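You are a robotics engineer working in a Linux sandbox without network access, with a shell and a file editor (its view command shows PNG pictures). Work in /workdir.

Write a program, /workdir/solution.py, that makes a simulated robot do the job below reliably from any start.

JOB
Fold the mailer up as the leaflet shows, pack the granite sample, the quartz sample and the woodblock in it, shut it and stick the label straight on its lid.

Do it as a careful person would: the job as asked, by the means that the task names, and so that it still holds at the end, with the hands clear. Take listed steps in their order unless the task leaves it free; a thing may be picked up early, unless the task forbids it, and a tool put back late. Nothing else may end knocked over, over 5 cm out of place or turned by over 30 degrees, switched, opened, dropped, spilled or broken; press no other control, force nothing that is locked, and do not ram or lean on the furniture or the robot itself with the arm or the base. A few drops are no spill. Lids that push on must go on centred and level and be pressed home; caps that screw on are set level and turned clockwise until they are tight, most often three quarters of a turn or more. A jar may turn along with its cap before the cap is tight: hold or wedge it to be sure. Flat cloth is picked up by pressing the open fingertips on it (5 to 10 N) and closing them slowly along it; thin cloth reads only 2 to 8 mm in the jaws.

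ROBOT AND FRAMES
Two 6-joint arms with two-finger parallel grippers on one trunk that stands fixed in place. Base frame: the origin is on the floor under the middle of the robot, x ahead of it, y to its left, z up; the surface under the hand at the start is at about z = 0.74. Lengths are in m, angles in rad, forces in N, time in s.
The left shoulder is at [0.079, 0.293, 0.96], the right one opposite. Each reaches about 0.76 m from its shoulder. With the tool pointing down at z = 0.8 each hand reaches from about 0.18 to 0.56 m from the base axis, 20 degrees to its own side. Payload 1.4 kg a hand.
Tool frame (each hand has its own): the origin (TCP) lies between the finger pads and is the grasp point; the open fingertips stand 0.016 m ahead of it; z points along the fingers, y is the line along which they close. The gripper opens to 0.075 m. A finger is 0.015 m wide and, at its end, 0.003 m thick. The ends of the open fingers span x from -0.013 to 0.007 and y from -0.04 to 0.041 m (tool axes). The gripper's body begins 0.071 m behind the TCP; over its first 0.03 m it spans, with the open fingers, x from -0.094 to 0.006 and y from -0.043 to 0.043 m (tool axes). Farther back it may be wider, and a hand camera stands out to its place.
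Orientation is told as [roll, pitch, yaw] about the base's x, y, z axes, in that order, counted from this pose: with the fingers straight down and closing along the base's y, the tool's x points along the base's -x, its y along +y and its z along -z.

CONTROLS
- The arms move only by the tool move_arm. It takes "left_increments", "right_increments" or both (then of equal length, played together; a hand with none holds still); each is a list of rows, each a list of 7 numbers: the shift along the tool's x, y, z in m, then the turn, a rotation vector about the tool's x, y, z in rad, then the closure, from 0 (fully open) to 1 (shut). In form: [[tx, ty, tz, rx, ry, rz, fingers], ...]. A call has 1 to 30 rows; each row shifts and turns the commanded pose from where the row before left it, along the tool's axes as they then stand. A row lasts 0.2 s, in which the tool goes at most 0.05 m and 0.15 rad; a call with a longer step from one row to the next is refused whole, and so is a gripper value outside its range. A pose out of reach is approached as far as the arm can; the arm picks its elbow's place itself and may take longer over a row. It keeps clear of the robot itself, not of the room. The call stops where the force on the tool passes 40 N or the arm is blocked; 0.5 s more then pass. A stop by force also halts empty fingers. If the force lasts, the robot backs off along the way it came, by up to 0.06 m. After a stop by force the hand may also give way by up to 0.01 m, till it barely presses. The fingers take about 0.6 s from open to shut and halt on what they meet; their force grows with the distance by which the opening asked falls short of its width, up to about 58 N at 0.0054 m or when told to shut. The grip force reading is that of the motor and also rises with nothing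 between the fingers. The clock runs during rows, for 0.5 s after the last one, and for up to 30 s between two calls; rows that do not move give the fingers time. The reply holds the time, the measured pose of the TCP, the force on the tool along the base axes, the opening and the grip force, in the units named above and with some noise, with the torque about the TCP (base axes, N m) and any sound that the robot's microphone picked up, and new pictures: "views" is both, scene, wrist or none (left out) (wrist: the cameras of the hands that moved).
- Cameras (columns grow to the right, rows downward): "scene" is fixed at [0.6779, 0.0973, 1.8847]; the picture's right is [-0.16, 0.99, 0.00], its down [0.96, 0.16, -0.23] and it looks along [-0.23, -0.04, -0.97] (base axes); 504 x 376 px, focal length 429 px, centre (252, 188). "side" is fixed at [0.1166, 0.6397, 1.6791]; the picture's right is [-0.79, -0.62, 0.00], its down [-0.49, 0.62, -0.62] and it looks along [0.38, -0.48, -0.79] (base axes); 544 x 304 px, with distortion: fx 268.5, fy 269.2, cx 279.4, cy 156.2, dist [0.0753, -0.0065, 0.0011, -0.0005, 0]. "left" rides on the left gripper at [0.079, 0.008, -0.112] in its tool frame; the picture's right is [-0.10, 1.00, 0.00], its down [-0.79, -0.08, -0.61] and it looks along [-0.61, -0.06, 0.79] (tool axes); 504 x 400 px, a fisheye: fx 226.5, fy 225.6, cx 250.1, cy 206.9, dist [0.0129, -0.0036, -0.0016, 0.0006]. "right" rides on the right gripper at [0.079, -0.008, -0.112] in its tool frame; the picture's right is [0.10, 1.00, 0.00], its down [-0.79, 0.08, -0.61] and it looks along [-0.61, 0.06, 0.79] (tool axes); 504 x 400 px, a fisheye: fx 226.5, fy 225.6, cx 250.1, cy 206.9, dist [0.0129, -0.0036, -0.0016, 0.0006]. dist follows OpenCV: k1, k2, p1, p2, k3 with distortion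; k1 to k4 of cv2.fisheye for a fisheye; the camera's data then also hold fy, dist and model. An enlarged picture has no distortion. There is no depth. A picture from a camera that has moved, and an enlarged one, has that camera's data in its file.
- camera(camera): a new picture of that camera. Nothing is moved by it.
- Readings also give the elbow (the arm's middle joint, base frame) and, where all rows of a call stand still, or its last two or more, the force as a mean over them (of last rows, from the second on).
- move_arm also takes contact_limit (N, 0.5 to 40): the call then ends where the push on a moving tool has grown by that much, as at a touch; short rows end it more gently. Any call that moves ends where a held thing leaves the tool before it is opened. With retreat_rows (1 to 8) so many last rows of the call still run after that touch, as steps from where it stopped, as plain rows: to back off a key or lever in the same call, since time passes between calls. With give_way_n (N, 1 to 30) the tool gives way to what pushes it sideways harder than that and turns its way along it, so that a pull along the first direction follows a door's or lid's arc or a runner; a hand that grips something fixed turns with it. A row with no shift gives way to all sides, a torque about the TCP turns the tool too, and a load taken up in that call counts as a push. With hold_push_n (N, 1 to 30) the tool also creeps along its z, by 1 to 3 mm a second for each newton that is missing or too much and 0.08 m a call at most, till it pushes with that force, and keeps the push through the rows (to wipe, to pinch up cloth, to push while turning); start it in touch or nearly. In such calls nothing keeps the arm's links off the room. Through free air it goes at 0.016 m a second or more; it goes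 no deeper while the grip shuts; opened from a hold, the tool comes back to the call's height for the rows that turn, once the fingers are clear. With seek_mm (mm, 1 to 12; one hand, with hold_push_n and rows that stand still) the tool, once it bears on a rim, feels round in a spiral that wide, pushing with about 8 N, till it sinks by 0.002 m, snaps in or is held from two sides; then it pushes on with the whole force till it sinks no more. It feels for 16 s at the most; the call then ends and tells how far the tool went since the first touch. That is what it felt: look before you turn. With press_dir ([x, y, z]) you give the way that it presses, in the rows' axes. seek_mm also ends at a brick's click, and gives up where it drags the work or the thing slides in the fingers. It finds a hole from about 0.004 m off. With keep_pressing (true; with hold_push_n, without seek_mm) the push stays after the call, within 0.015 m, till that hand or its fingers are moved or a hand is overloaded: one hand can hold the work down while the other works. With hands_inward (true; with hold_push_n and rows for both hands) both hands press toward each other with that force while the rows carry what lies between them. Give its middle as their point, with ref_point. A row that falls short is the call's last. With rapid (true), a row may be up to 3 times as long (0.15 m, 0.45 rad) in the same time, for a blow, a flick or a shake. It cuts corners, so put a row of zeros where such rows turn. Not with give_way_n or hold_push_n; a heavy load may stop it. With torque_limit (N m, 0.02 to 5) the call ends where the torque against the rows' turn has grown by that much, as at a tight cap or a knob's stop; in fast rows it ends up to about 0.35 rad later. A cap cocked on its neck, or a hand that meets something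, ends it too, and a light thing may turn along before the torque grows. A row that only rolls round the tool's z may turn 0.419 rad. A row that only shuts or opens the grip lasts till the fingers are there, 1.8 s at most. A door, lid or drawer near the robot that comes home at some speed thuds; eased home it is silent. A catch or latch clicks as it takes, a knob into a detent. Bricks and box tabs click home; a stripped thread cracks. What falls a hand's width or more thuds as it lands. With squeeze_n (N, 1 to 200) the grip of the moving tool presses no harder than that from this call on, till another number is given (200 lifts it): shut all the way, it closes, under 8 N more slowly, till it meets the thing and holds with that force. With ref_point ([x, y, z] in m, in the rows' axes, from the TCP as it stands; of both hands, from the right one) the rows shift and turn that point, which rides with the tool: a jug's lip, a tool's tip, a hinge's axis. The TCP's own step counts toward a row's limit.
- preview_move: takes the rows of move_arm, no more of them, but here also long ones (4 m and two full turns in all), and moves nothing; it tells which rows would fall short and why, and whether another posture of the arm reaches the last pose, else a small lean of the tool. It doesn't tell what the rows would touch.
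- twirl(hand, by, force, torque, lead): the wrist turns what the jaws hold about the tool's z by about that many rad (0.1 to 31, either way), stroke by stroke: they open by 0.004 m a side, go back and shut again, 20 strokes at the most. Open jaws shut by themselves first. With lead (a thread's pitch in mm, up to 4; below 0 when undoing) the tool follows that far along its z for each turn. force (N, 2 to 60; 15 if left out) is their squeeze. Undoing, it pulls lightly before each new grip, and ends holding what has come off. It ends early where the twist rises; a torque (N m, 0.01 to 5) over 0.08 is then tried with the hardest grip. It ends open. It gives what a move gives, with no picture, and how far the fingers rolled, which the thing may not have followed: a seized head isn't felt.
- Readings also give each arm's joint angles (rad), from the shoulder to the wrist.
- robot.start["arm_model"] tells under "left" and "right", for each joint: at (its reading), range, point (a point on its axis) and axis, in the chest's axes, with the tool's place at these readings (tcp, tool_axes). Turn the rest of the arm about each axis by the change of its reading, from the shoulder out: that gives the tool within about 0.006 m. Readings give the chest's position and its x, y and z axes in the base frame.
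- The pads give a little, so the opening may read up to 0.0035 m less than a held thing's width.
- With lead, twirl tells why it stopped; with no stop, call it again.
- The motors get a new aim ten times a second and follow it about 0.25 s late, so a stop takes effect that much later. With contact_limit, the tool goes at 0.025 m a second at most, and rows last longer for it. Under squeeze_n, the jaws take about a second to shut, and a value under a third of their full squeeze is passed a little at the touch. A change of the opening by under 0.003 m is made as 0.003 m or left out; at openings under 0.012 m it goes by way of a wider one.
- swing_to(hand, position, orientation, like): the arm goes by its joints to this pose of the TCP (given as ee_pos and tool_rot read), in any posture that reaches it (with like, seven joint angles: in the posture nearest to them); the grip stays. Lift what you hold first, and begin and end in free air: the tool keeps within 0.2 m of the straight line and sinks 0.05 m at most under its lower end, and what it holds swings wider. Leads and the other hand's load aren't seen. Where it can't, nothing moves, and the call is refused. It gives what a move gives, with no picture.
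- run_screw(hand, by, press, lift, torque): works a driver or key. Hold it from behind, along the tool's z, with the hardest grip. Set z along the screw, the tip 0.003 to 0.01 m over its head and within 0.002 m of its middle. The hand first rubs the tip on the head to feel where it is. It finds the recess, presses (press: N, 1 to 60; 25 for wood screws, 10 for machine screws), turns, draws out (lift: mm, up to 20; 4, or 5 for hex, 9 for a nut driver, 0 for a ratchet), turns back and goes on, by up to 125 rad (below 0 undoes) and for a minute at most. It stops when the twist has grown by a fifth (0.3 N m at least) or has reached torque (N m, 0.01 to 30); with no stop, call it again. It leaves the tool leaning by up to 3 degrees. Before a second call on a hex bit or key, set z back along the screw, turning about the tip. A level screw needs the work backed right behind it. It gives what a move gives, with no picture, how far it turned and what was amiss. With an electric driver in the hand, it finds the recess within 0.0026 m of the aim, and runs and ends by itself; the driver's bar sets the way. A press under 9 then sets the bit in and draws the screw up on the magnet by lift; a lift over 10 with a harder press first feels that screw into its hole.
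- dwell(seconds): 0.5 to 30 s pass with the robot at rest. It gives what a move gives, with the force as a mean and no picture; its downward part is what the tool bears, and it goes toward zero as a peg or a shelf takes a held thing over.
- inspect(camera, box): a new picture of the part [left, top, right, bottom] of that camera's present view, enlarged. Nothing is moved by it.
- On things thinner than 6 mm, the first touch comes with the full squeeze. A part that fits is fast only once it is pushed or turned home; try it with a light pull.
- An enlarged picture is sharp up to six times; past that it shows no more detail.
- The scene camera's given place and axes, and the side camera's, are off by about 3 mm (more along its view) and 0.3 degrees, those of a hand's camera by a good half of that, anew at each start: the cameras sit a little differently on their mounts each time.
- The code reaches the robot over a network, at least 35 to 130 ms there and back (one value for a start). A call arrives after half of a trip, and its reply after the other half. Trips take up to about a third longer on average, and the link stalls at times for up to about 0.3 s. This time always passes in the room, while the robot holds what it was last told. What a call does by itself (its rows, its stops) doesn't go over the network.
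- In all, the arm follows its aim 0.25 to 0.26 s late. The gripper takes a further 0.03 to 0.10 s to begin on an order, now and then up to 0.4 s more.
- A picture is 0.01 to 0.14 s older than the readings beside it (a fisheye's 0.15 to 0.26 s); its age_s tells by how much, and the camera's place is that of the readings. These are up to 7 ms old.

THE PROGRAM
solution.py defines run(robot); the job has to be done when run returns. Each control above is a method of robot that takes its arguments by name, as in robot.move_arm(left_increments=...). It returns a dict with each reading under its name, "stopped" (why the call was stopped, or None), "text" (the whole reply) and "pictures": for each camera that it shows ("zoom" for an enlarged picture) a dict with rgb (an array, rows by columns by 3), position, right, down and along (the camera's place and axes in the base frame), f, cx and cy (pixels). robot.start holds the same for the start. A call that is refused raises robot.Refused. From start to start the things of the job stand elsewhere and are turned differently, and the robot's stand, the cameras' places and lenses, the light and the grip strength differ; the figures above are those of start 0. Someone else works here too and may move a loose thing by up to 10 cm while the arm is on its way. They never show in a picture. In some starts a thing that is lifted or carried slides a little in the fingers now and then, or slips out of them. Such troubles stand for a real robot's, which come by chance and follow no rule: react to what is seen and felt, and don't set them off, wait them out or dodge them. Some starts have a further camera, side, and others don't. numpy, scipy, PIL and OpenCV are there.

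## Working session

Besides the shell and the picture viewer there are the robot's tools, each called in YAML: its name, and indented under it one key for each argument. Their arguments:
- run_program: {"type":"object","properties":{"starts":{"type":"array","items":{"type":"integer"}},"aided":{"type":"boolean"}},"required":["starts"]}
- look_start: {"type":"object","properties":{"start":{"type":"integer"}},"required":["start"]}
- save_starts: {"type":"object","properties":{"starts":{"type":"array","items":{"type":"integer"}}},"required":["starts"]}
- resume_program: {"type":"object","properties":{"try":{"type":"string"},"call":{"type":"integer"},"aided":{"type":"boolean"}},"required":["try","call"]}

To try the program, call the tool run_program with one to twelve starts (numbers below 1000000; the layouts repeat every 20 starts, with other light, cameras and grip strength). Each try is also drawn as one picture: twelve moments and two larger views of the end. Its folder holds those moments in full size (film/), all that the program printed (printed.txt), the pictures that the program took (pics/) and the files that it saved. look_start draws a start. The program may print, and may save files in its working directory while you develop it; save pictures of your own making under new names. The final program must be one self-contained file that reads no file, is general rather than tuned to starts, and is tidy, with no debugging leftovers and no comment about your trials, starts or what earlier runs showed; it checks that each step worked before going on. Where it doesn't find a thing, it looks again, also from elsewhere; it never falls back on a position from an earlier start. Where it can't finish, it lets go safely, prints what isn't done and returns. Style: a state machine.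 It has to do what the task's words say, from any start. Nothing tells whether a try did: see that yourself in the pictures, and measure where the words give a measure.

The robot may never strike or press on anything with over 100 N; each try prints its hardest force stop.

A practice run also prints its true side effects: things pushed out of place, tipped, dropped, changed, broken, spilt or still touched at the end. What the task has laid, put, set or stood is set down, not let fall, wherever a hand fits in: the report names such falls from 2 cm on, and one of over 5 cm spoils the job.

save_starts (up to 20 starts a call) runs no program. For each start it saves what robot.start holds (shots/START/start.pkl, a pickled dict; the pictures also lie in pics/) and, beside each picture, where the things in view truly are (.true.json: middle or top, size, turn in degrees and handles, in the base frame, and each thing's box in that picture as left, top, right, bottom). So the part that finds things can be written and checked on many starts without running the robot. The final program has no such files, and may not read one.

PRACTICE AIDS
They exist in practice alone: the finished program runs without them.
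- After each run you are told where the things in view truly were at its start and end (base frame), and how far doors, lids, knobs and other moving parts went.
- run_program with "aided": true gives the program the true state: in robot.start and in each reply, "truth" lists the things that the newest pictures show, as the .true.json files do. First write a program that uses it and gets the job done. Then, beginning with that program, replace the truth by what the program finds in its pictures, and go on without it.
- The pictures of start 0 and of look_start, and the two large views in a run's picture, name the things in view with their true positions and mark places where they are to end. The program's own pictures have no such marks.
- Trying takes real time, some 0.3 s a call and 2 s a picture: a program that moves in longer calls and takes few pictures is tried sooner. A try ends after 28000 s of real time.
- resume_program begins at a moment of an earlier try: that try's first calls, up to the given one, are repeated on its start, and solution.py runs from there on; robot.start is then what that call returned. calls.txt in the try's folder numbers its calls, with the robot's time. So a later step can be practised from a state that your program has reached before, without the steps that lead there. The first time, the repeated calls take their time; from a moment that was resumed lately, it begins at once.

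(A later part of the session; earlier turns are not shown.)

```bash
cd /workdir; wc -l src/*.py dev.py; cat src/h_fold.py
```

```text
   111 src/a_kin.py
    55 src/b_cam.py
   132 src/c_model.py
   155 src/d_track.py
   150 src/d_u_things.py
   356 src/e_rig.py
   172 src/g_work.py
   327 src/g_x_arrange.py
   444 src/h_fold.py
    85 src/i_pack.py
   197 src/j_lid.py
   128 src/k_label.py
    53 src/l_run.py
   150 dev.py
  2515 total


FRONT_HOLD = (-52, 28, -26)
FRONT_WALL = Flap((80, -59, 1.5), (0, -1, 0), 63)
FRONT_POSES = [(92, 2, -19), (90, 35, -18)]
ROLL_V = -12


class Folding(Arranging):
    """The states that make a tray of the blank."""

    def hold(self, u, v, push, pose):
        """The helper presses the floor down with its shut fingertips."""
        z = CARD + 6 * cos_sin(pose[1])[1]
        self.work(helper=land(u, v, z, push, over=self.aim_of(OTHER[self.hand])[2], tool=pose, gap=0, pad=0))
        self.note("hold")

    def pry(self, flap, inward, onward, top, pose=None, spin=0.0):
        """Lifts a flat panel's edge by the friction of an open finger's pad, far enough for a crease to keep some.

        With `spin` the hand, held as `pose`, turns along by that share of the panel's angle."""
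        reach, outside = flap.length, flap.at(0, flap.length + 11)
        way = [dict(at=(*outside[:2], 14)), dict(at=(*outside[:2], -1), pace=4), dict(push=(0, 0, -4), rows=2),
               dict(at=flap.at(0, reach + 5, 1.5), push=(0, 0, -2), rows=2),
               dict(at=flap.at(0, reach, 1.5), push=flap.push(0, 4, -2), rows=3),
               dict(push=flap.push(0, inward, -2), rows=3)]
        for a in sweep(0, top, 3)[1:]:
            way.append(dict(at=flap.at(a, reach - 6 * spin * (a / top) ** 2) - (0, 0, 1.5),
                            push=flap.push(a, inward, onward * min(1, 0.3 + a / 13))))
            if spin:
                way[-1]["tool"] = rot(EX, -math.radians(spin * a)) @ tool(*pose)
        self.work(way, rest=2)
        self.note("pried")
        self.work([dict(push=(0, 0, 0), rows=2), dict(at=flap.at(top, reach + 14), rows=2)], rest=2)

    def catch(self, flap, angle, poses, depth, need, inward, top=50, gap=26):
        """Takes a free edge onto the pad of an open finger, `depth` above its tip, and lifts it from `angle` to `top`.

        The hand goes from the first of its two poses toward the second; `need` is the push that the crease takes."""
        reach, under = flap.length, hand_up(poses[0]) * depth
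        edge, beside = flap.at(angle, reach), flap.at(0, reach + 9)
        gaps = self.arms[self.hand].aim["gap"] / MM, gap
        way = [dict(at=(*beside[:2], max(edge[2] - under[2], 0) + 22), tool=poses[0]),
               dict(at=(*beside[:2], edge[2] - under[2]), pace=4),
               dict(at=edge - under, push=flap.push(angle, min(inward, 2), 0), pace=5), dict(rows=2)]
        for a in sweep(angle, max(angle, top), 5)[1:]:
            share = min(1, (a - angle) / 15)
            way.append(dict(at=flap.at(a, reach) - under, push=flap.push(a, max(min(inward, 2), share * inward), share * need),
                            tool=blend(a, (30, 90), poses), gap=np.interp(a, (20, 60), gaps)))
        self.work(way)
        self.note("caught")

    def lay_over(self, flap, poses, radius, need, last, gap=26):
        """Pushes a caught panel over to `last` with the fingertip, and lets it come back."""
        self.work([dict(at=flap.at(a, radius, 1.5), push=flap.push(a, 0, 1.2 * need), tool=blend(a, (30, 90), poses), gap=gap)
                   for a in sweep(60, last, 9)], rest=2)
        self.note("folded")
        self.let_back(flap, radius, last)

    def let_back(self, flap, radius, angle):
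        way = [dict(at=flap.at(a, radius, 1.5), push=(0, 0, 0), gap=np.interp(a, (80, 120), (45, 26))) for a in sweep(angle, 70, 16)]
        self.work(way + [dict(at=(*flap.at(70, radius)[:2], flap.length + 32))], rest=2)

    def front_overhangs(self):
        return self.mailer.at(80, -122, 0)[0] < self.edge - 0.003

    def start_front(self):
        """The front wall is too stiff to be pried up. Its ear is not, and lets a pad slide in as far as the wall's corner."""
        ear, spot, pose = "right front ear", (10, -5), (106, 2, -26)
        self.hand, self.in_work = "right", ("front", ear)
        if self.front_overhangs() or self.angle("front") > 25:
            return "front_wall"
        self.work([dict(at=(166, -80, 100), tool=(-18, 8, 8), pad=-1, gap=40)], [dict(at=(*spot, 100), tool=FRONT_HOLD, gap=0, pad=0)])
        self.work([dict(at=(166, -80, 50))], [dict(at=(*spot, 40))], rest=2)
        self.observe(self.hand)
        if self.angle("front") > 6:
            self.work([dict(at=(166, -80, 100))])
            return "front_wall"
        self.hold(*spot, 19, FRONT_HOLD)
        for push, enough in ((4, 16 if self.attempt else 8), (5, 8)):
            if self.angle(ear) < enough:
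                self.pry(Flap((99.8, -80, 1.5), (1, 0, 0), 55.2), push, 0.9, 36 + 4 * self.attempt)
                self.observe(self.hand, {ear: (12, 0, 25)})
        self.require(ear, 7)
        self.work([dict(at=(160, -100, 70)), dict(at=(124, -133, 45), tool=pose, pad=1, gap=70)], rest=2)
        self.observe(self.hand, {ear: self.angle(ear)})
        self.work([dict(at=(124, -129, 14), tool=pose), dict(at=(124, -129, -1), pace=4), dict(push=(0, 0, -2), rows=2),
                   dict(push=(0, 0, -0.5))], [dict(push=(1.5, -3, -19))], rest=1)
        z = self.place_of(self.hand)[2] - 1.5 * min(self.attempt, 2)
        self.work([dict(at=(124, -118, z), tool=pose, push=(0, 2.5, 0), pace=3), dict(rows=2)]
                  + [dict(at=(u, -118, z + 0.5), push=(-0.6 * n, n, 0.35 * n), pace=4) for u, n in ((116, 3), (108, 4.2), (100, 5.5))], rest=2)
        self.note("zipped")
        wall, under = Flap((self.place_of(self.hand)[0], -59, 1.5), (0, -1, 0), 63), hand_up((92, 2, -26)) * 6
        self.work([dict(at=wall.at(a, 63) - under, push=wall.push(a, 4.5, min(3.5, a / 4)) - (2, 0, 0), rows=1 + (a < 8))
                   for a in sweep(7, 42, 5)], rest=1)
        self.note("lifted")
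        self.work([dict(at=wall.at(20, 63) - under, push=(0, 0, 0), rows=4), dict(at=wall.at(20, 76) - under, rows=2),
                   dict(at=(80, -133, 40), tool=FRONT_POSES[0], gap=75)], [dict(rows=4)] + self.lift_off("left", 40), rest=2)
        self.observe(self.hand, {"front": (15, 0), ear: self.angle(ear)})
        self.require("front", 5)
        return "front_wall"

    def catch_front(self):
        """The helper holds the floor down out of the wall's way, and the front wall is taken from below."""
        spot = 37, 30
        over = [dict(at=(*spot, np.clip(self.aim_of("left")[2], 40, 100)), tool=FRONT_HOLD, gap=0, pad=0)]
        if self.aim_of("right")[2] < 60:
            self.work(helper=over)
        else:
            self.work([dict(at=(80, -133, 100), tool=FRONT_POSES[0], pad=1, gap=75)], over)
            self.work([dict(at=(80, -133, 40 + self.angle("front") / 2))], [dict(at=(*spot, 40))], rest=2)
            self.observe(self.hand)
        self.hold(*spot, 19, FRONT_HOLD)
        self.work(helper=[dict(push=(0, -3, -19), rows=2)])
        depth = 15 if self.front_overhangs() else min(15, FRONT_WALL.at(self.angle("front"), 63)[2] - 3)
        self.catch(FRONT_WALL, self.angle("front"), FRONT_POSES, depth, 3.5, 4.1, gap=75)

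    def front_wall(self):
        """The front wall is bent well over and held there, so that it stands by itself.

        Its ear jams against the side panel on the way and lifts the floor; so the floor is held lightly then,
        and the wall is pushed harder until the ear gives."""
        def finger(a, force, radius=49):
            return dict(at=wall.at(a, radius, 1.5), push=wall.push(a, 0, force), tool=blend(a, (30, 90), FRONT_POSES),
                        gap=np.interp(a, (60, 90), (75, 26)))

        def braced(force, weight=10):
            return [dict(push=(0, -0.7 * force, -weight), rows=2)]

        self.hand, self.in_work = "right", ("front",)
        wall, aim, force = FRONT_WALL, 96, 4.5
        self.catch_front()
        self.work([finger(a, force) for a in sweep(60, aim, 9)], rest=2)
        for _ in range(12):
            _, v, z = self.place_of(self.hand) - wall.crease
            reached = math.degrees(math.atan2(z, -v))
            if reached > 122:
                break
            aim, force = reached + 10, np.clip(force + 0.15 * (aim - reached), 4.5, 10)
            self.work([dict(finger(aim, force), rows=2)], braced(force), rest=2)
            self.note("forced %.1f" % force)
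        self.work([finger(a, 7.5, 52) for a in sweep(132, 148, 6)], braced(2, 15), rest=2)
        self.rig.wait(15)
        self.note("folded")
        self.let_back(wall, 52, 148)
        self.observe(self.hand, {"front": (88, 55, 15), "right front ear": (-8, 10)})
        self.work(helper=self.lift_off("left"))
        self.require("front", 72)
        return "ears"

    def ears(self):
        """Folds the two ears of one side."""
        self.hand = "right" if self.mailer.angles["right back ear"] < 65 else "left"
        self.work([dict(at=(150, -70, 100), tool=(-30, 25, 10), gap=0, pad=0)],
                  [dict(at=(-60, 25, 110), tool=(-95, 38, 0), gap=0, pad=0)], rest=2)
        self.observe(self.hand, {"front": self.angle("front")})
        self.hold(-60, 25, 18, (-95, 38, 0))
        for part, fold in (("front ear", self.front_ear), ("back ear", self.back_ear)):
            self.in_work = (f"{self.hand} {part}",)
            if self.angle(part) < 65:
                fold()
                self.require(*self.in_work, 65)
        self.work(self.lift_off(self.hand), self.lift_off(OTHER[self.hand]))
        return "ears" if self.hand == "right" else "straighten"

    def front_ear(self):
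        """The shut fingertips swing the ear round, low down so that the soft wall is hardly pushed."""
        name, wall = self.hand + " front ear", Flap((99.8, -59, 1.5), (0, -1, 0), 63)
        angle = self.mailer.angles["front"]
        flap = Flap(wall.at(angle, 17), (1, 0, 0), 55, wall.along(angle + 90))

        def finger(a, behind=3.5):
            return dict(at=flap.at(a, 42, behind), tool=blend(a, (0, 156), [(-62, 20, 12), (58, 20, 24)]))

        first = finger(0, 21)
        way = [dict(first, at=first["at"] + (0, 0, 70)), first]
        self.work(way + [dict(finger(a), push=flap.push(a, 0, 1.3)) for a in sweep(0, 156, 12)], rest=3)
        self.note("ear folded")
        way = [dict(finger(a), push=(0, 0, 0)) for a in sweep(156, 65, 24)]
        self.work(way + [dict(at=finger(65)["at"] + (10, 0, 75))], rest=2)
        self.observe(self.hand, {name: (82, 30), "front": angle})

    def back_ear(self):
        name, flap = self.hand + " back ear", Flap((99.8, 85, 1.5), (1, 0, 0), 55.2)
        self.work([dict(at=(166, 85, 90), tool=(-15, 17, 8), pad=-1, gap=50), dict(at=(166, 85, 50))], rest=2)
        self.observe(self.hand)
        for inward in (4, 6):
            if self.angle(name) < 7:
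                self.pry(flap, inward, 0.9, 42)
                self.observe(self.hand, {name: (16, 0)})
        self.require(name, 7)
        poses = [(0, 27, 20), (0, 27, 8)]
        self.catch(flap, self.angle(name), poses, min(15, flap.at(self.angle(name), 55)[2] - 3), 0.9, 2.5)
        self.lay_over(flap, poses, 44, 0.9, 158)
        self.observe(self.hand, {name: (84, 45, 16)})

    def sides(self):
        """Bends one side half way up."""
        self.hand = "right" if self.mailer.angles["right outer"] < 28 else "left"
        self.in_work = outer, top = self.hand + " outer", self.hand + " top"
        flap, pose = Flap((103.3, 0, 1.5), (1, 0, 0), 131.2), (-18, 8, 8)

        def bend():
            return self.angle("top") + self.angle("inner")

        def edge():
            return self.side_point(self.angle("outer"), bend(), 68) - flap.crease

        self.work([dict(at=(245, 0, 140), tool=pose, pad=-1, gap=70)], [dict(at=(-50, 8, 140), tool=(-35, 20, -8), gap=0, pad=0)])
        self.work([dict(at=(245, 0, 50 + edge()[2]))], rest=2)
        self.observe(self.hand)
        self.hold(-50, 8, 16, (-35, 20, -8))
        for inward in (5, 6):
            if edge()[2] < 6:
                self.pry(flap, inward, 0.75, 42, pose, 0.8)
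                self.observe(self.hand, {outer: 4, top: (18, 0)})
        u, _, z = edge()
        if z < 6:
            raise Trouble(f"the {self.hand} side does not come up")
        flap, poses = Flap(flap.crease, flap.out, math.hypot(u, z) - 1), [(0, 24, 25), (0, 24, 14)]
        self.catch(flap, math.degrees(math.atan2(z, u)), poses, min(28, z - 1.5), 0.7, np.interp(bend(), (8, 28), (2.2, 0.9)), gap=34)
        self.lay_over(flap, poses, flap.length - 20, 0.7, 102 + bend() / 2, gap=34)
        self.observe(self.hand, {outer: (45, 5), top: self.angle("top")})
        self.work(helper=self.lift_off(OTHER[self.hand], 140))
        self.require(outer, 28)
        return "sides" if self.hand == "right" else "to_last_place"

    @staticmethod
    def side_point(outer, bend, radius, behind=0.0, v=0.0):
        """A place on a side's inner wall, for the outer wall's angle and the bend at its top."""
        crease = Flap((103.3, v, 1.5), (1, 0, 0), 63).at(outer, 63)
        strip = Flap(crease, (1, 0, 0), 6.9).at(outer + min(bend, 90), 6.9)
        return Flap(strip, (1, 0, 0), 61.3).at(outer + bend, radius - 6.9, behind)

    def nudge_front(self):
        """The work on the ears and sides leaves the front wall leaning out; it is held upright for a while."""
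        self.hand, self.in_work = "left", ("front",)
        self.work([dict(at=(60, -92, 110), tool=(35, 20, 0), gap=0, pad=0)], [dict(at=(-50, 8, 120), tool=(-35, 20, -8), gap=0, pad=0)], rest=2)
        self.observe(self.hand, {"front": self.angle("front")})
        self.hold(-50, 8, 12, (-35, 20, -8))
        self.work([dict(at=(60, -92, 45)), dict(at=(60, -70, 45), push=(0, 1.2, 0), pace=4)], rest=2)
        self.note("nudged")
        self.rig.wait(10)
        self.work([dict(at=(60, -90, 45), push=(0, 0, 0), pace=4), dict(at=(60, -90, 110))], self.lift_off("right", 130), rest=2)
        self.observe(self.hand, {"front": 86})
        return "back_wall"

    def back_wall(self):
        """The back wall is cranked up by its ear, which may turn but not slide in the jaws, and is kept there."""
        if self.seated("left"):
            return "second_side"
        self.hand, self.in_work = "right", ("back",)
        wall, start = Flap((99.8, 59, 1.5), (0, 1, 0), 63), np.clip(self.angle("back"), 0, 90)

        def grip(angle, force=0.0):
            tilt, splay = np.interp(angle, (0, 85), (14, 45)), np.interp(angle, (0, 25, 60, 90), (7, 12, 12, 2))
            lean = splay * cos_sin(angle)[0] / cos_sin(tilt)[0]
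            pose = splay * cos_sin(angle)[1] - lean * cos_sin(tilt)[1], tilt, lean
            return dict(at=wall.at(angle, 45, -44) - 5 * hand_up(pose) + (0.75 * splay, 0, 0), tool=pose,
                        push=wall.push(angle + 44, 0, force))

        first = grip(start)
        self.work([dict(first, at=first["at"] + (0, -20, 70), gap=34, pad=0)],
                  [dict(at=(45, -15, 130), tool=(-10, 24, -26), gap=0, pad=0)], rest=2)
        self.observe(self.hand, {"right back ear": self.mailer.angles["right back ear"]})
        self.hold(45, -15, 20, (-10, 24, -26))
        self.work([dict(first, pace=12)])
        for squeeze in (2, 7, 12):
            self.work([dict(gap=0, rows=5)], rest=2, squeeze_n=squeeze)
            self.note("gripped %d" % squeeze)
            if self.arms[self.hand].squeeze > 7.5:
                break
        self.require_grip(self.hand, "the back wall's ear")
        force, marks = 6.5, (start, *(a for a in (30, 55, 75) if a > start), 92, 92, 92)
        for begin, end in zip(marks, marks[1:]):
            way = [grip(a, force) for a in sweep(begin, end, 5)]
            self.work(way, [dict(push=(0, -0.7 * point["push"][1], -20)) for point in way], rest=1)
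            self.note("cranked")
            lag = (way[-1]["at"] - self.place_of(self.hand)) @ wall.along(end + 134)
            if end > 90 and lag < 5:
                break
            force = min(force + 0.2 * lag, 12)
        else:
            raise Trouble("the back wall does not stand up")
        self.work([dict(push=(0, 0, -10), rows=4)], [dict(push=(0, 0, -20), rows=4)], rest=2)
        self.work([dict(rows=3)], squeeze_n=200)
        self.note("pressed")
        self.require_grip(self.hand, "the back wall's ear")
        self.mailer = self.mailer.folded({"back": 90})
        self.work(helper=[dict(push=(0, 0, 0)), dict(at=(25, -28, 70)), dict(at=(-30, -50, 140))])
        self.note("held", ("right", "left", "side"))
        return "first_side"

    def roll(self):
        """Stands a side up and rolls its inner wall in, until the tabs click into the floor's slots."""
        outer = self.hand + " outer"
        self.work([dict(at=(190, ROLL_V, 150), tool=(14, 28, 0), pad=1, gap=24)], rest=2)
        self.observe(self.hand, {outer: self.angle("outer"), "back": (90, 45, 22)})
        self.require("back", 80)
        self.in_work = (outer, self.hand + " top", "back") if self.hand == "left" else (outer, self.hand + " top")
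        self.clicks_before.setdefault(self.hand, self.rig.clicks)
        for _ in range(4):
            bend = self.angle("top") + self.angle("inner")
            if bend < 70:
                self.stand_open_side(bend)
                self.crease_top(bend)
                self.roll_in(90)
            else:
                self.stand_rolled_side()
                self.roll_in(112)
            self.seat()
            if not self.seated(self.hand):
                self.size_up_side()
                if self.angle("outer") > 75:
                    self.press_side()
            if self.seated(self.hand):
                return self.heed_clicks()
        raise Trouble(f"the {self.hand} side's tabs do not click home")

    def stand_open_side(self, bend):
        """The back of the inner finger pushes a side upright by its inner wall."""
        first = self.angle("outer")
        beside = self.side_point(first, bend, 71)[0] + 24
        way = [dict(at=(beside, ROLL_V, 150)), dict(at=(beside, ROLL_V, self.side_point(first, bend, 46)[2]))]
        way += [dict(at=self.side_point(a, bend, 52, 5, ROLL_V), push=(-1, 0, 0), gap=np.interp(a, (55, 85), (24, 70)))
                for a in sweep(first, 90, 8)]
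        self.work(way, rest=1)
        self.note("stood")

    def stand_rolled_side(self):
        """The outer finger pushes a side that has sprung open upright, while the inner one passes over it."""
        wall, first = Flap((103.3, ROLL_V, 1.5), (1, 0, 0), 63), min(self.angle("outer"), 85)
        beside = wall.at(first, 63)[0] + 16
        way = [dict(at=(beside, ROLL_V, 100), tool=(0, 26, 38), pad=-1, gap=60), dict(at=(beside, ROLL_V, wall.at(first, 52)[2]), pace=10),
               dict(rows=3)]
        way += [dict(at=wall.at(a, 52, 1.5), push=wall.push(a, 0, 1.5)) for a in sweep(first, 92, 8)]
        self.work(way + [dict(rows=2), dict(at=wall.at(92, 56, 1.5), tool=(0, 28, 0), gap=36, rows=8)], rest=1)
        self.note("stood again")

    def on_inner_wall(self, bend, radius, outer=90.0):
        """The waypoint with the inner fingertip on a side's inner wall and the other finger beyond its outer wall."""
        at, force, (c, s) = self.side_point(outer, bend, radius, 3, ROLL_V), np.interp(radius, (28, 58), (3.2, 1.6)), cos_sin(outer + bend)
        beyond = np.interp(bend, (125, 160), (125, 112)) + 90 - outer
        return dict(at=at, pad=1, gap=min(75, beyond - at[0]), push=np.array([-force * s, 0, force * c]),
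                    tool=(np.interp(bend, (120, 160), (14, 0)), 28, np.interp(bend, (50, 85, 115, 160), (0, -9, -9, 0))))

    def crease_top(self, start):
        """The tabs only go home if the crease at the outer wall's top has lost its spring. So the fingertip pushes
        close to that crease, lets the wall lean out and holds the inner wall down on the ears for a while."""
        near, way = max(start + 15, 35), []
        for bend in sweep(start, 104, 6):
            point = self.on_inner_wall(bend, np.interp(bend, (start, near), (52, 28)), np.interp(bend, (58, 92), (90, 74)))
            way.append(dict(point, push=point["push"] - (0, 0, 1.2 * (start < bend < 70)), rows=1 + (bend < near + 3)))
        self.work(way + [dict(push=(0, 0, -5.5), rows=2)], rest=1)
        self.note("creasing")
        self.rig.wait(10)
        self.note("creased")
        self.work([dict(push=(0, 0, -2.6), rows=2), dict(self.on_inner_wall(88, 28), rows=4)])
        self.note("rolling")

    def roll_in(self, start):
        """The inner fingertip folds the inner wall down and draws it toward the floor, while the jaws narrow."""
        slide = (85, 135) if start < 100 else (125, 150)
        self.work([self.on_inner_wall(bend, np.interp(bend, slide, (28, 58))) for bend in sweep(start, 172, 6)])
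        self.note("rolling")
        self.work([dict(at=(98, ROLL_V, 22), pad=0, gap=22, push=(0, 0, 0), rows=3)], rest=1)
        self.note("rolled")

    def seat(self):
        """The jaws pinch the double wall and slide down it, which takes the tabs to their slots and pushes them in."""
        arm = self.arms[self.hand]
        for squeeze in (13, 11, 14, 12, 16):
            self.work([dict(at=(99, ROLL_V, 24), gap=13, push=(0, 0, 0), rows=2), dict(rows=1)])
            self.work([dict(gap=0, rows=6)], rest=1, squeeze_n=squeeze)
            self.note("pinched %d" % squeeze)
            if arm.width < 0.006:
                break
            push, pinched = min(2 * arm.squeeze + 2, 27), self.place_of(self.hand)[2]
            self.work([dict(at=(99, ROLL_V, pinched - 2), push=(0, 0, -push), rows=8)], rest=3)
            self.note("slid down %d" % push)
            if not self.seated(self.hand) and self.place_of(self.hand)[2] > pinched - 9:
                self.work([dict(push=(0, 0, -push - np.clip(33 + arm.push[2], 0, 11)), rows=5)], rest=3)
                self.note("slid on")
            self.work([dict(at=(99, ROLL_V, self.place_of(self.hand)[2]), push=(0, 0, 0), rows=4), dict(rows=2), dict(gap=13, rows=3)])
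            if self.seated(self.hand):
                break
        self.work([dict(gap=30, rows=2), dict(at=(self.place_of(self.hand)[0], -20, 88))], rest=2, squeeze_n=200)

    def size_up_side(self):
        """Sees how far a side that has not clicked home has sprung open."""
        outer, top, inner = (f"{self.hand} {part}" for part in ("outer", "top", "inner"))
        self.mailer = self.mailer.folded({top: 60, self.hand + " front ear": 89, self.hand + " back ear": 89})
        standing = self.glance({outer: (90, 52, 15), inner: (100, 70)})[outer]
        self.mailer = self.mailer.folded({outer: standing, top: 38, inner: 82})
        self.note("let go %.0f" % standing)

    def press_side(self):
        """The shut fingertips press a standing side home from above."""
        self.press_on(self.hand, (self.aim_of(self.hand)[0] - 4.5, -14, 69), 5, (100, 0, -20))
        for push in (15, 22):
            if not self.seated(self.hand) and self.place_of(self.hand)[2] > 61:
                self.work([dict(push=(0, 0, -push), rows=3)], rest=2)
                self.note("pressed %d" % push)
        self.work(self.lift_off(self.hand, 100))

    def seated(self, hand):
        return self.rig.clicks > self.clicks_before.get(hand, math.inf)

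    def heed_clicks(self):
        """A side whose tabs have clicked home stands square, and keeps the ears and the walls so."""
        for hand in filter(self.seated, SIDE):
            square = ["front", "back", *(f"{hand} {part}" for part in ("front ear", "back ear", "outer", "top", "inner"))]
            self.mailer = self.mailer.folded(dict.fromkeys(square, 89.5))
            self.in_work = tuple(name for name in self.in_work if name not in square)

    def first_side(self):
        self.hand = "left"
        self.roll()
        self.work(self.lift_off("left", 120), [dict(push=(0, 0, 0), rows=2)])
        self.work(helper=[dict(gap=34, rows=3), dict(at=(-99.8, -30, 150))])
        self.note("released", ("right", "side"))
        return "second_side"

    def steady(self):
        """The helper takes hold of the front wall and bears down on it, unless it does so already."""
        helper = OTHER[self.hand]
        if not self.pressing(helper):
            self.work(helper=[dict(at=(-150, -59, 135), gap=40), dict(at=(-72, -59, 110), tool=(-90, 33, 0), pad=0)], rest=2)
            self.observe(helper)
            self.work(helper=[dict(at=(-66, -59, 85)), dict(at=(-64, -59, 48), pace=10), dict(gap=0, rows=4)], rest=2, squeeze_n=200)
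            self.require_grip(helper, "the front wall")
            self.work(helper=[dict(push=(0, 0, -10), rows=2)], rest=1)
            self.note("hold")

    def let_go_of_front(self):
        return self.lift_off(OTHER[self.hand], 110, 36) + [dict(at=(-170, -59, 135))]

    def second_side(self):
        self.hand = "right"
        if not self.seated("right"):
            self.steady()
            self.roll()
            self.work(self.lift_off("right"), self.let_go_of_front(), rest=2)
        return "pack"
```

```bash
cd /workdir; cat src/g_work.py
```

```text
BERTHS = (-52, 0, 52)
LIKELY = {**dict.fromkeys(NAMES, (0, 20, 50, 88)), "lid": (0, 11, 35, 66, 91)}
OTHER = {"left": "right", "right": "left"}
SHOULDER = {hand: np.array([0.06, 0.3 * s, 0.96]) for hand, s in SIDE.items()}


def misplacement(mailer, goal):
    """How far the mailer is from a pose, in units of 8 mm and 3 degrees."""
    return max(abs(wrap(goal.yaw - mailer.yaw)) / 0.05, np.linalg.norm((goal.p - mailer.p)[:2]) / 0.008)


class Flap:
    """A panel that turns about its crease, from `out` toward `up`; all in the mailer's frame (mm, degrees, N)."""

    def __init__(self, crease, out, length, up=(0, 0, 1)):
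        self.crease, self.out, self.up = np.array(crease, float), np.array(out, float), np.array(up, float)
        self.length = length

    def along(self, angle):
        c, s = cos_sin(angle)
        return self.out * c + self.up * s

    def at(self, angle, radius, behind=0.0):
        return self.crease + self.along(angle) * radius - self.along(angle + 90) * behind

    def push(self, angle, inward, onward):
        return self.along(angle + 90) * onward - self.along(angle) * inward


def hand_up(pose):
    """The way from the fingertips to the wrist in the mailer's frame."""
    return -(rot(EZ, math.pi / 2) @ tool(*pose))[:, 2]


def blend(x, marks, values):
    return np.array([np.interp(x, marks, column) for column in zip(*values)])


def sweep(first, last, step):
    return np.linspace(first, last, math.ceil(abs(last - first) / step) + 1)


def land(u, v, z=CARD, push=4.0, over=110.0, **aim):
    """The way down onto a level surface, ending with a push on it."""
    return [dict(at=(u, v, over), push=(0, 0, 0), **aim), dict(at=(u, v, z + 14)), dict(at=(u, v, z - 1), pace=4),
            dict(push=(0, 0, -push))]


class Bench:
    """Moves and looks in the mailer's own frame.

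    Ways are written for the right hand as the one that acts and the left as its helper, in mm, degrees and N,
    with the tool as (heading, tilt, lean) and a heading of 0 toward the lid. For the left hand they are mirrored."""

    def __init__(self, robot):
        self.rig = Rig(robot)
        self.arms = self.rig.arms
        self.mailer = self.station = None
        self.hand, self.attempt = "right", 0
        self.in_work, self.doubtful = (), ()
        self.blocks, self.berths = [], list(BERTHS)
        self.clicks_before = {}

    def to_base(self, point):
        flip, out = np.array([-SIDE[self.hand], 1, 1]), dict(point)
        if "at" in point:
            out["at"] = self.mailer.at(*flip * point["at"])
        if "push" in point:
            out["push"] = self.mailer.R @ (flip * point["push"])
        if "tool" in point:
            R = point["tool"] if np.ndim(point["tool"]) == 2 else tool(*point["tool"])
            mirror = np.diag([1, flip[0], 1])
            out["tool"] = self.mailer.R @ rot(EZ, math.pi / 2) @ mirror @ R @ mirror
        for key, factor in (("pad", int(flip[0])), ("gap", MM), ("pace", MM)):
            if key in point:
                out[key] = point[key] * factor
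        return out

    def ways(self, act, helper):
        return {hand: [self.to_base(p) for p in way]
                for hand, way in ((self.hand, act), (OTHER[self.hand], helper)) if way}

    def work(self, act=(), helper=(), rest=0, **options):
        self.rig.go(self.ways(act, helper), rest, **options)

    def place_of(self, hand):
        """Where a hand's fingertips are, as the ways name places."""
        return (self.arms[hand].tip - self.mailer.p) @ self.mailer.R / MM * (-SIDE[self.hand], 1, 1)

    def aim_of(self, hand):
        return (self.arms[hand].aim["at"] - self.mailer.p) @ self.mailer.R / MM * (-SIDE[self.hand], 1, 1)

    def lift_off(self, hand, height=110.0, gap=8.0):
        """The way straight up from wherever the hand is. The jaws part first, as card can wedge between shut ones."""
        u, v, z = self.aim_of(hand)
        return [dict(push=(0, 0, 0)), dict(gap=max(gap, self.arms[hand].aim["gap"] / MM), rows=2), dict(at=(u, v, max(z, height)))]

    def pressing(self, hand):
        return np.any(self.arms[hand].aim["push"])

    def require_grip(self, hand, what):
        if self.arms[hand].width < 0.0008:
            raise Trouble(f"{what} is not in the jaws")

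    def press_on(self, hand, spot, push, pose):
        """Sets a hand's shut fingertips down on a narrow spot; what it misses from just above is made up for."""
        role, spot = "act" if hand == self.hand else "helper", np.array(spot, float)
        over = dict(at=(*spot[:2], max(self.aim_of(hand)[2], spot[2] + 15)), tool=pose, gap=0, pad=0, push=(0, 0, 0))
        self.work(**{role: [over, dict(at=spot + (0, 0, 10), pace=15)]}, rest=2)
        spot -= (self.place_of(hand) - self.aim_of(hand)) * (1, 1, 0)
        self.work(**{role: [dict(at=spot - (0, 0, 1), pace=4), dict(push=(0, 0, -push), rows=3)]}, rest=2)

    def park(self, *hands):
        """Takes hands up and back to their own sides, out of the scene camera's way."""
        ways = {}
        for hand in hands:
            at = self.arms[hand].aim["at"]
            ways[hand] = [dict(push=NO_PUSH), dict(at=np.r_[at[:2], max(at[2], 0.88)], pace=0.04),
                          dict(at=np.array([0.21, 0.46 * SIDE[hand], 0.93]), tool=tool(40 * SIDE[hand]), pad=0, pace=0.04)]
        self.rig.go(ways)

    def match(self, view, expect):
        """The mailer as it best fits a view, with these guesses for its panels' angles, and how well it does."""
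        doubt = np.diag([0.008, 0.008, 0.001, 0.003, 0.003, 0.04]) ** 2

        def fit(guess, handicap):
            seen, _, agreeing = fit_mailer(view, guess, doubt, dict.fromkeys(expect, 8.0))
            return agreeing - gainsaying(view, seen) - handicap, seen, guess

        guesses = itertools.product(*map(np.atleast_1d, expect.values()))
        fits = [fit(self.mailer.folded(dict(zip(expect, angles))), 10 * (k > 0)) for k, angles in enumerate(guesses)]
        likeliest = sorted(fits, key=merit_of)[-6:]
        if likeliest[-1][0] < 150:
            fits += [fit(search_near(view, guess), 25) for _, _, guess in likeliest]
        return max(fits, key=merit_of)[:2]

    def observe(self, hand=None, expect=None):
        """Finds the mailer anew, and the angles of the panels that `expect` has guesses for, the likeliest first.

        A place other than the known one has to be seen twice; the other hand's and the scene camera are asked if need be."""
        doubts = {name: self.mailer.angles[name] for name in self.doubtful}
        expect = {**{name: (now, *(a for a in LIKELY[name] if abs(a - now) > 9)) for name, now in doubts.items()}, **(expect or {})}
        fits = []
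        for camera in (hand, hand, OTHER[hand], None) if hand else (None,):
            if len(fits) == 1:
                self.rig.wait(0.5)
            view = self.rig.look(camera) if camera else self.rig.overview(self.mailer.at(0, 47, 0))
            agreeing, seen = self.match(view, expect)
            witnesses = [self.mailer] * (agreeing >= 40) + [other for _, other in fits] * (agreeing >= 120)
            if any(misplacement(seen, other) < 0.8 for other in witnesses):
                break
            fits.append((agreeing, seen))
        else:
            agreeing, seen = max(fits, key=merit_of)
        if agreeing < 40:
            raise Trouble("the mailer is not to be made out")
        self.mailer = Mailer(seen.p, rot(EZ, seen.yaw), seen.angles)
        return agreeing

    def glance(self, expect):
        """The angles of some panels as the acting hand sees them from close by; the mailer's place is left as it is."""
        return self.match(self.rig.look(self.hand), expect)[1].angles

    def angle(self, part):
        """How far a panel is folded; of a pair, the one on the acting hand's side."""
        return self.mailer.angles[part if part in PANELS else f"{self.hand} {part}"]

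    def require(self, name, least):
        if self.mailer.angles[name] < least:
            raise Trouble(f"the {name} panel is folded by {self.mailer.angles[name]:.0f} degrees only")
```

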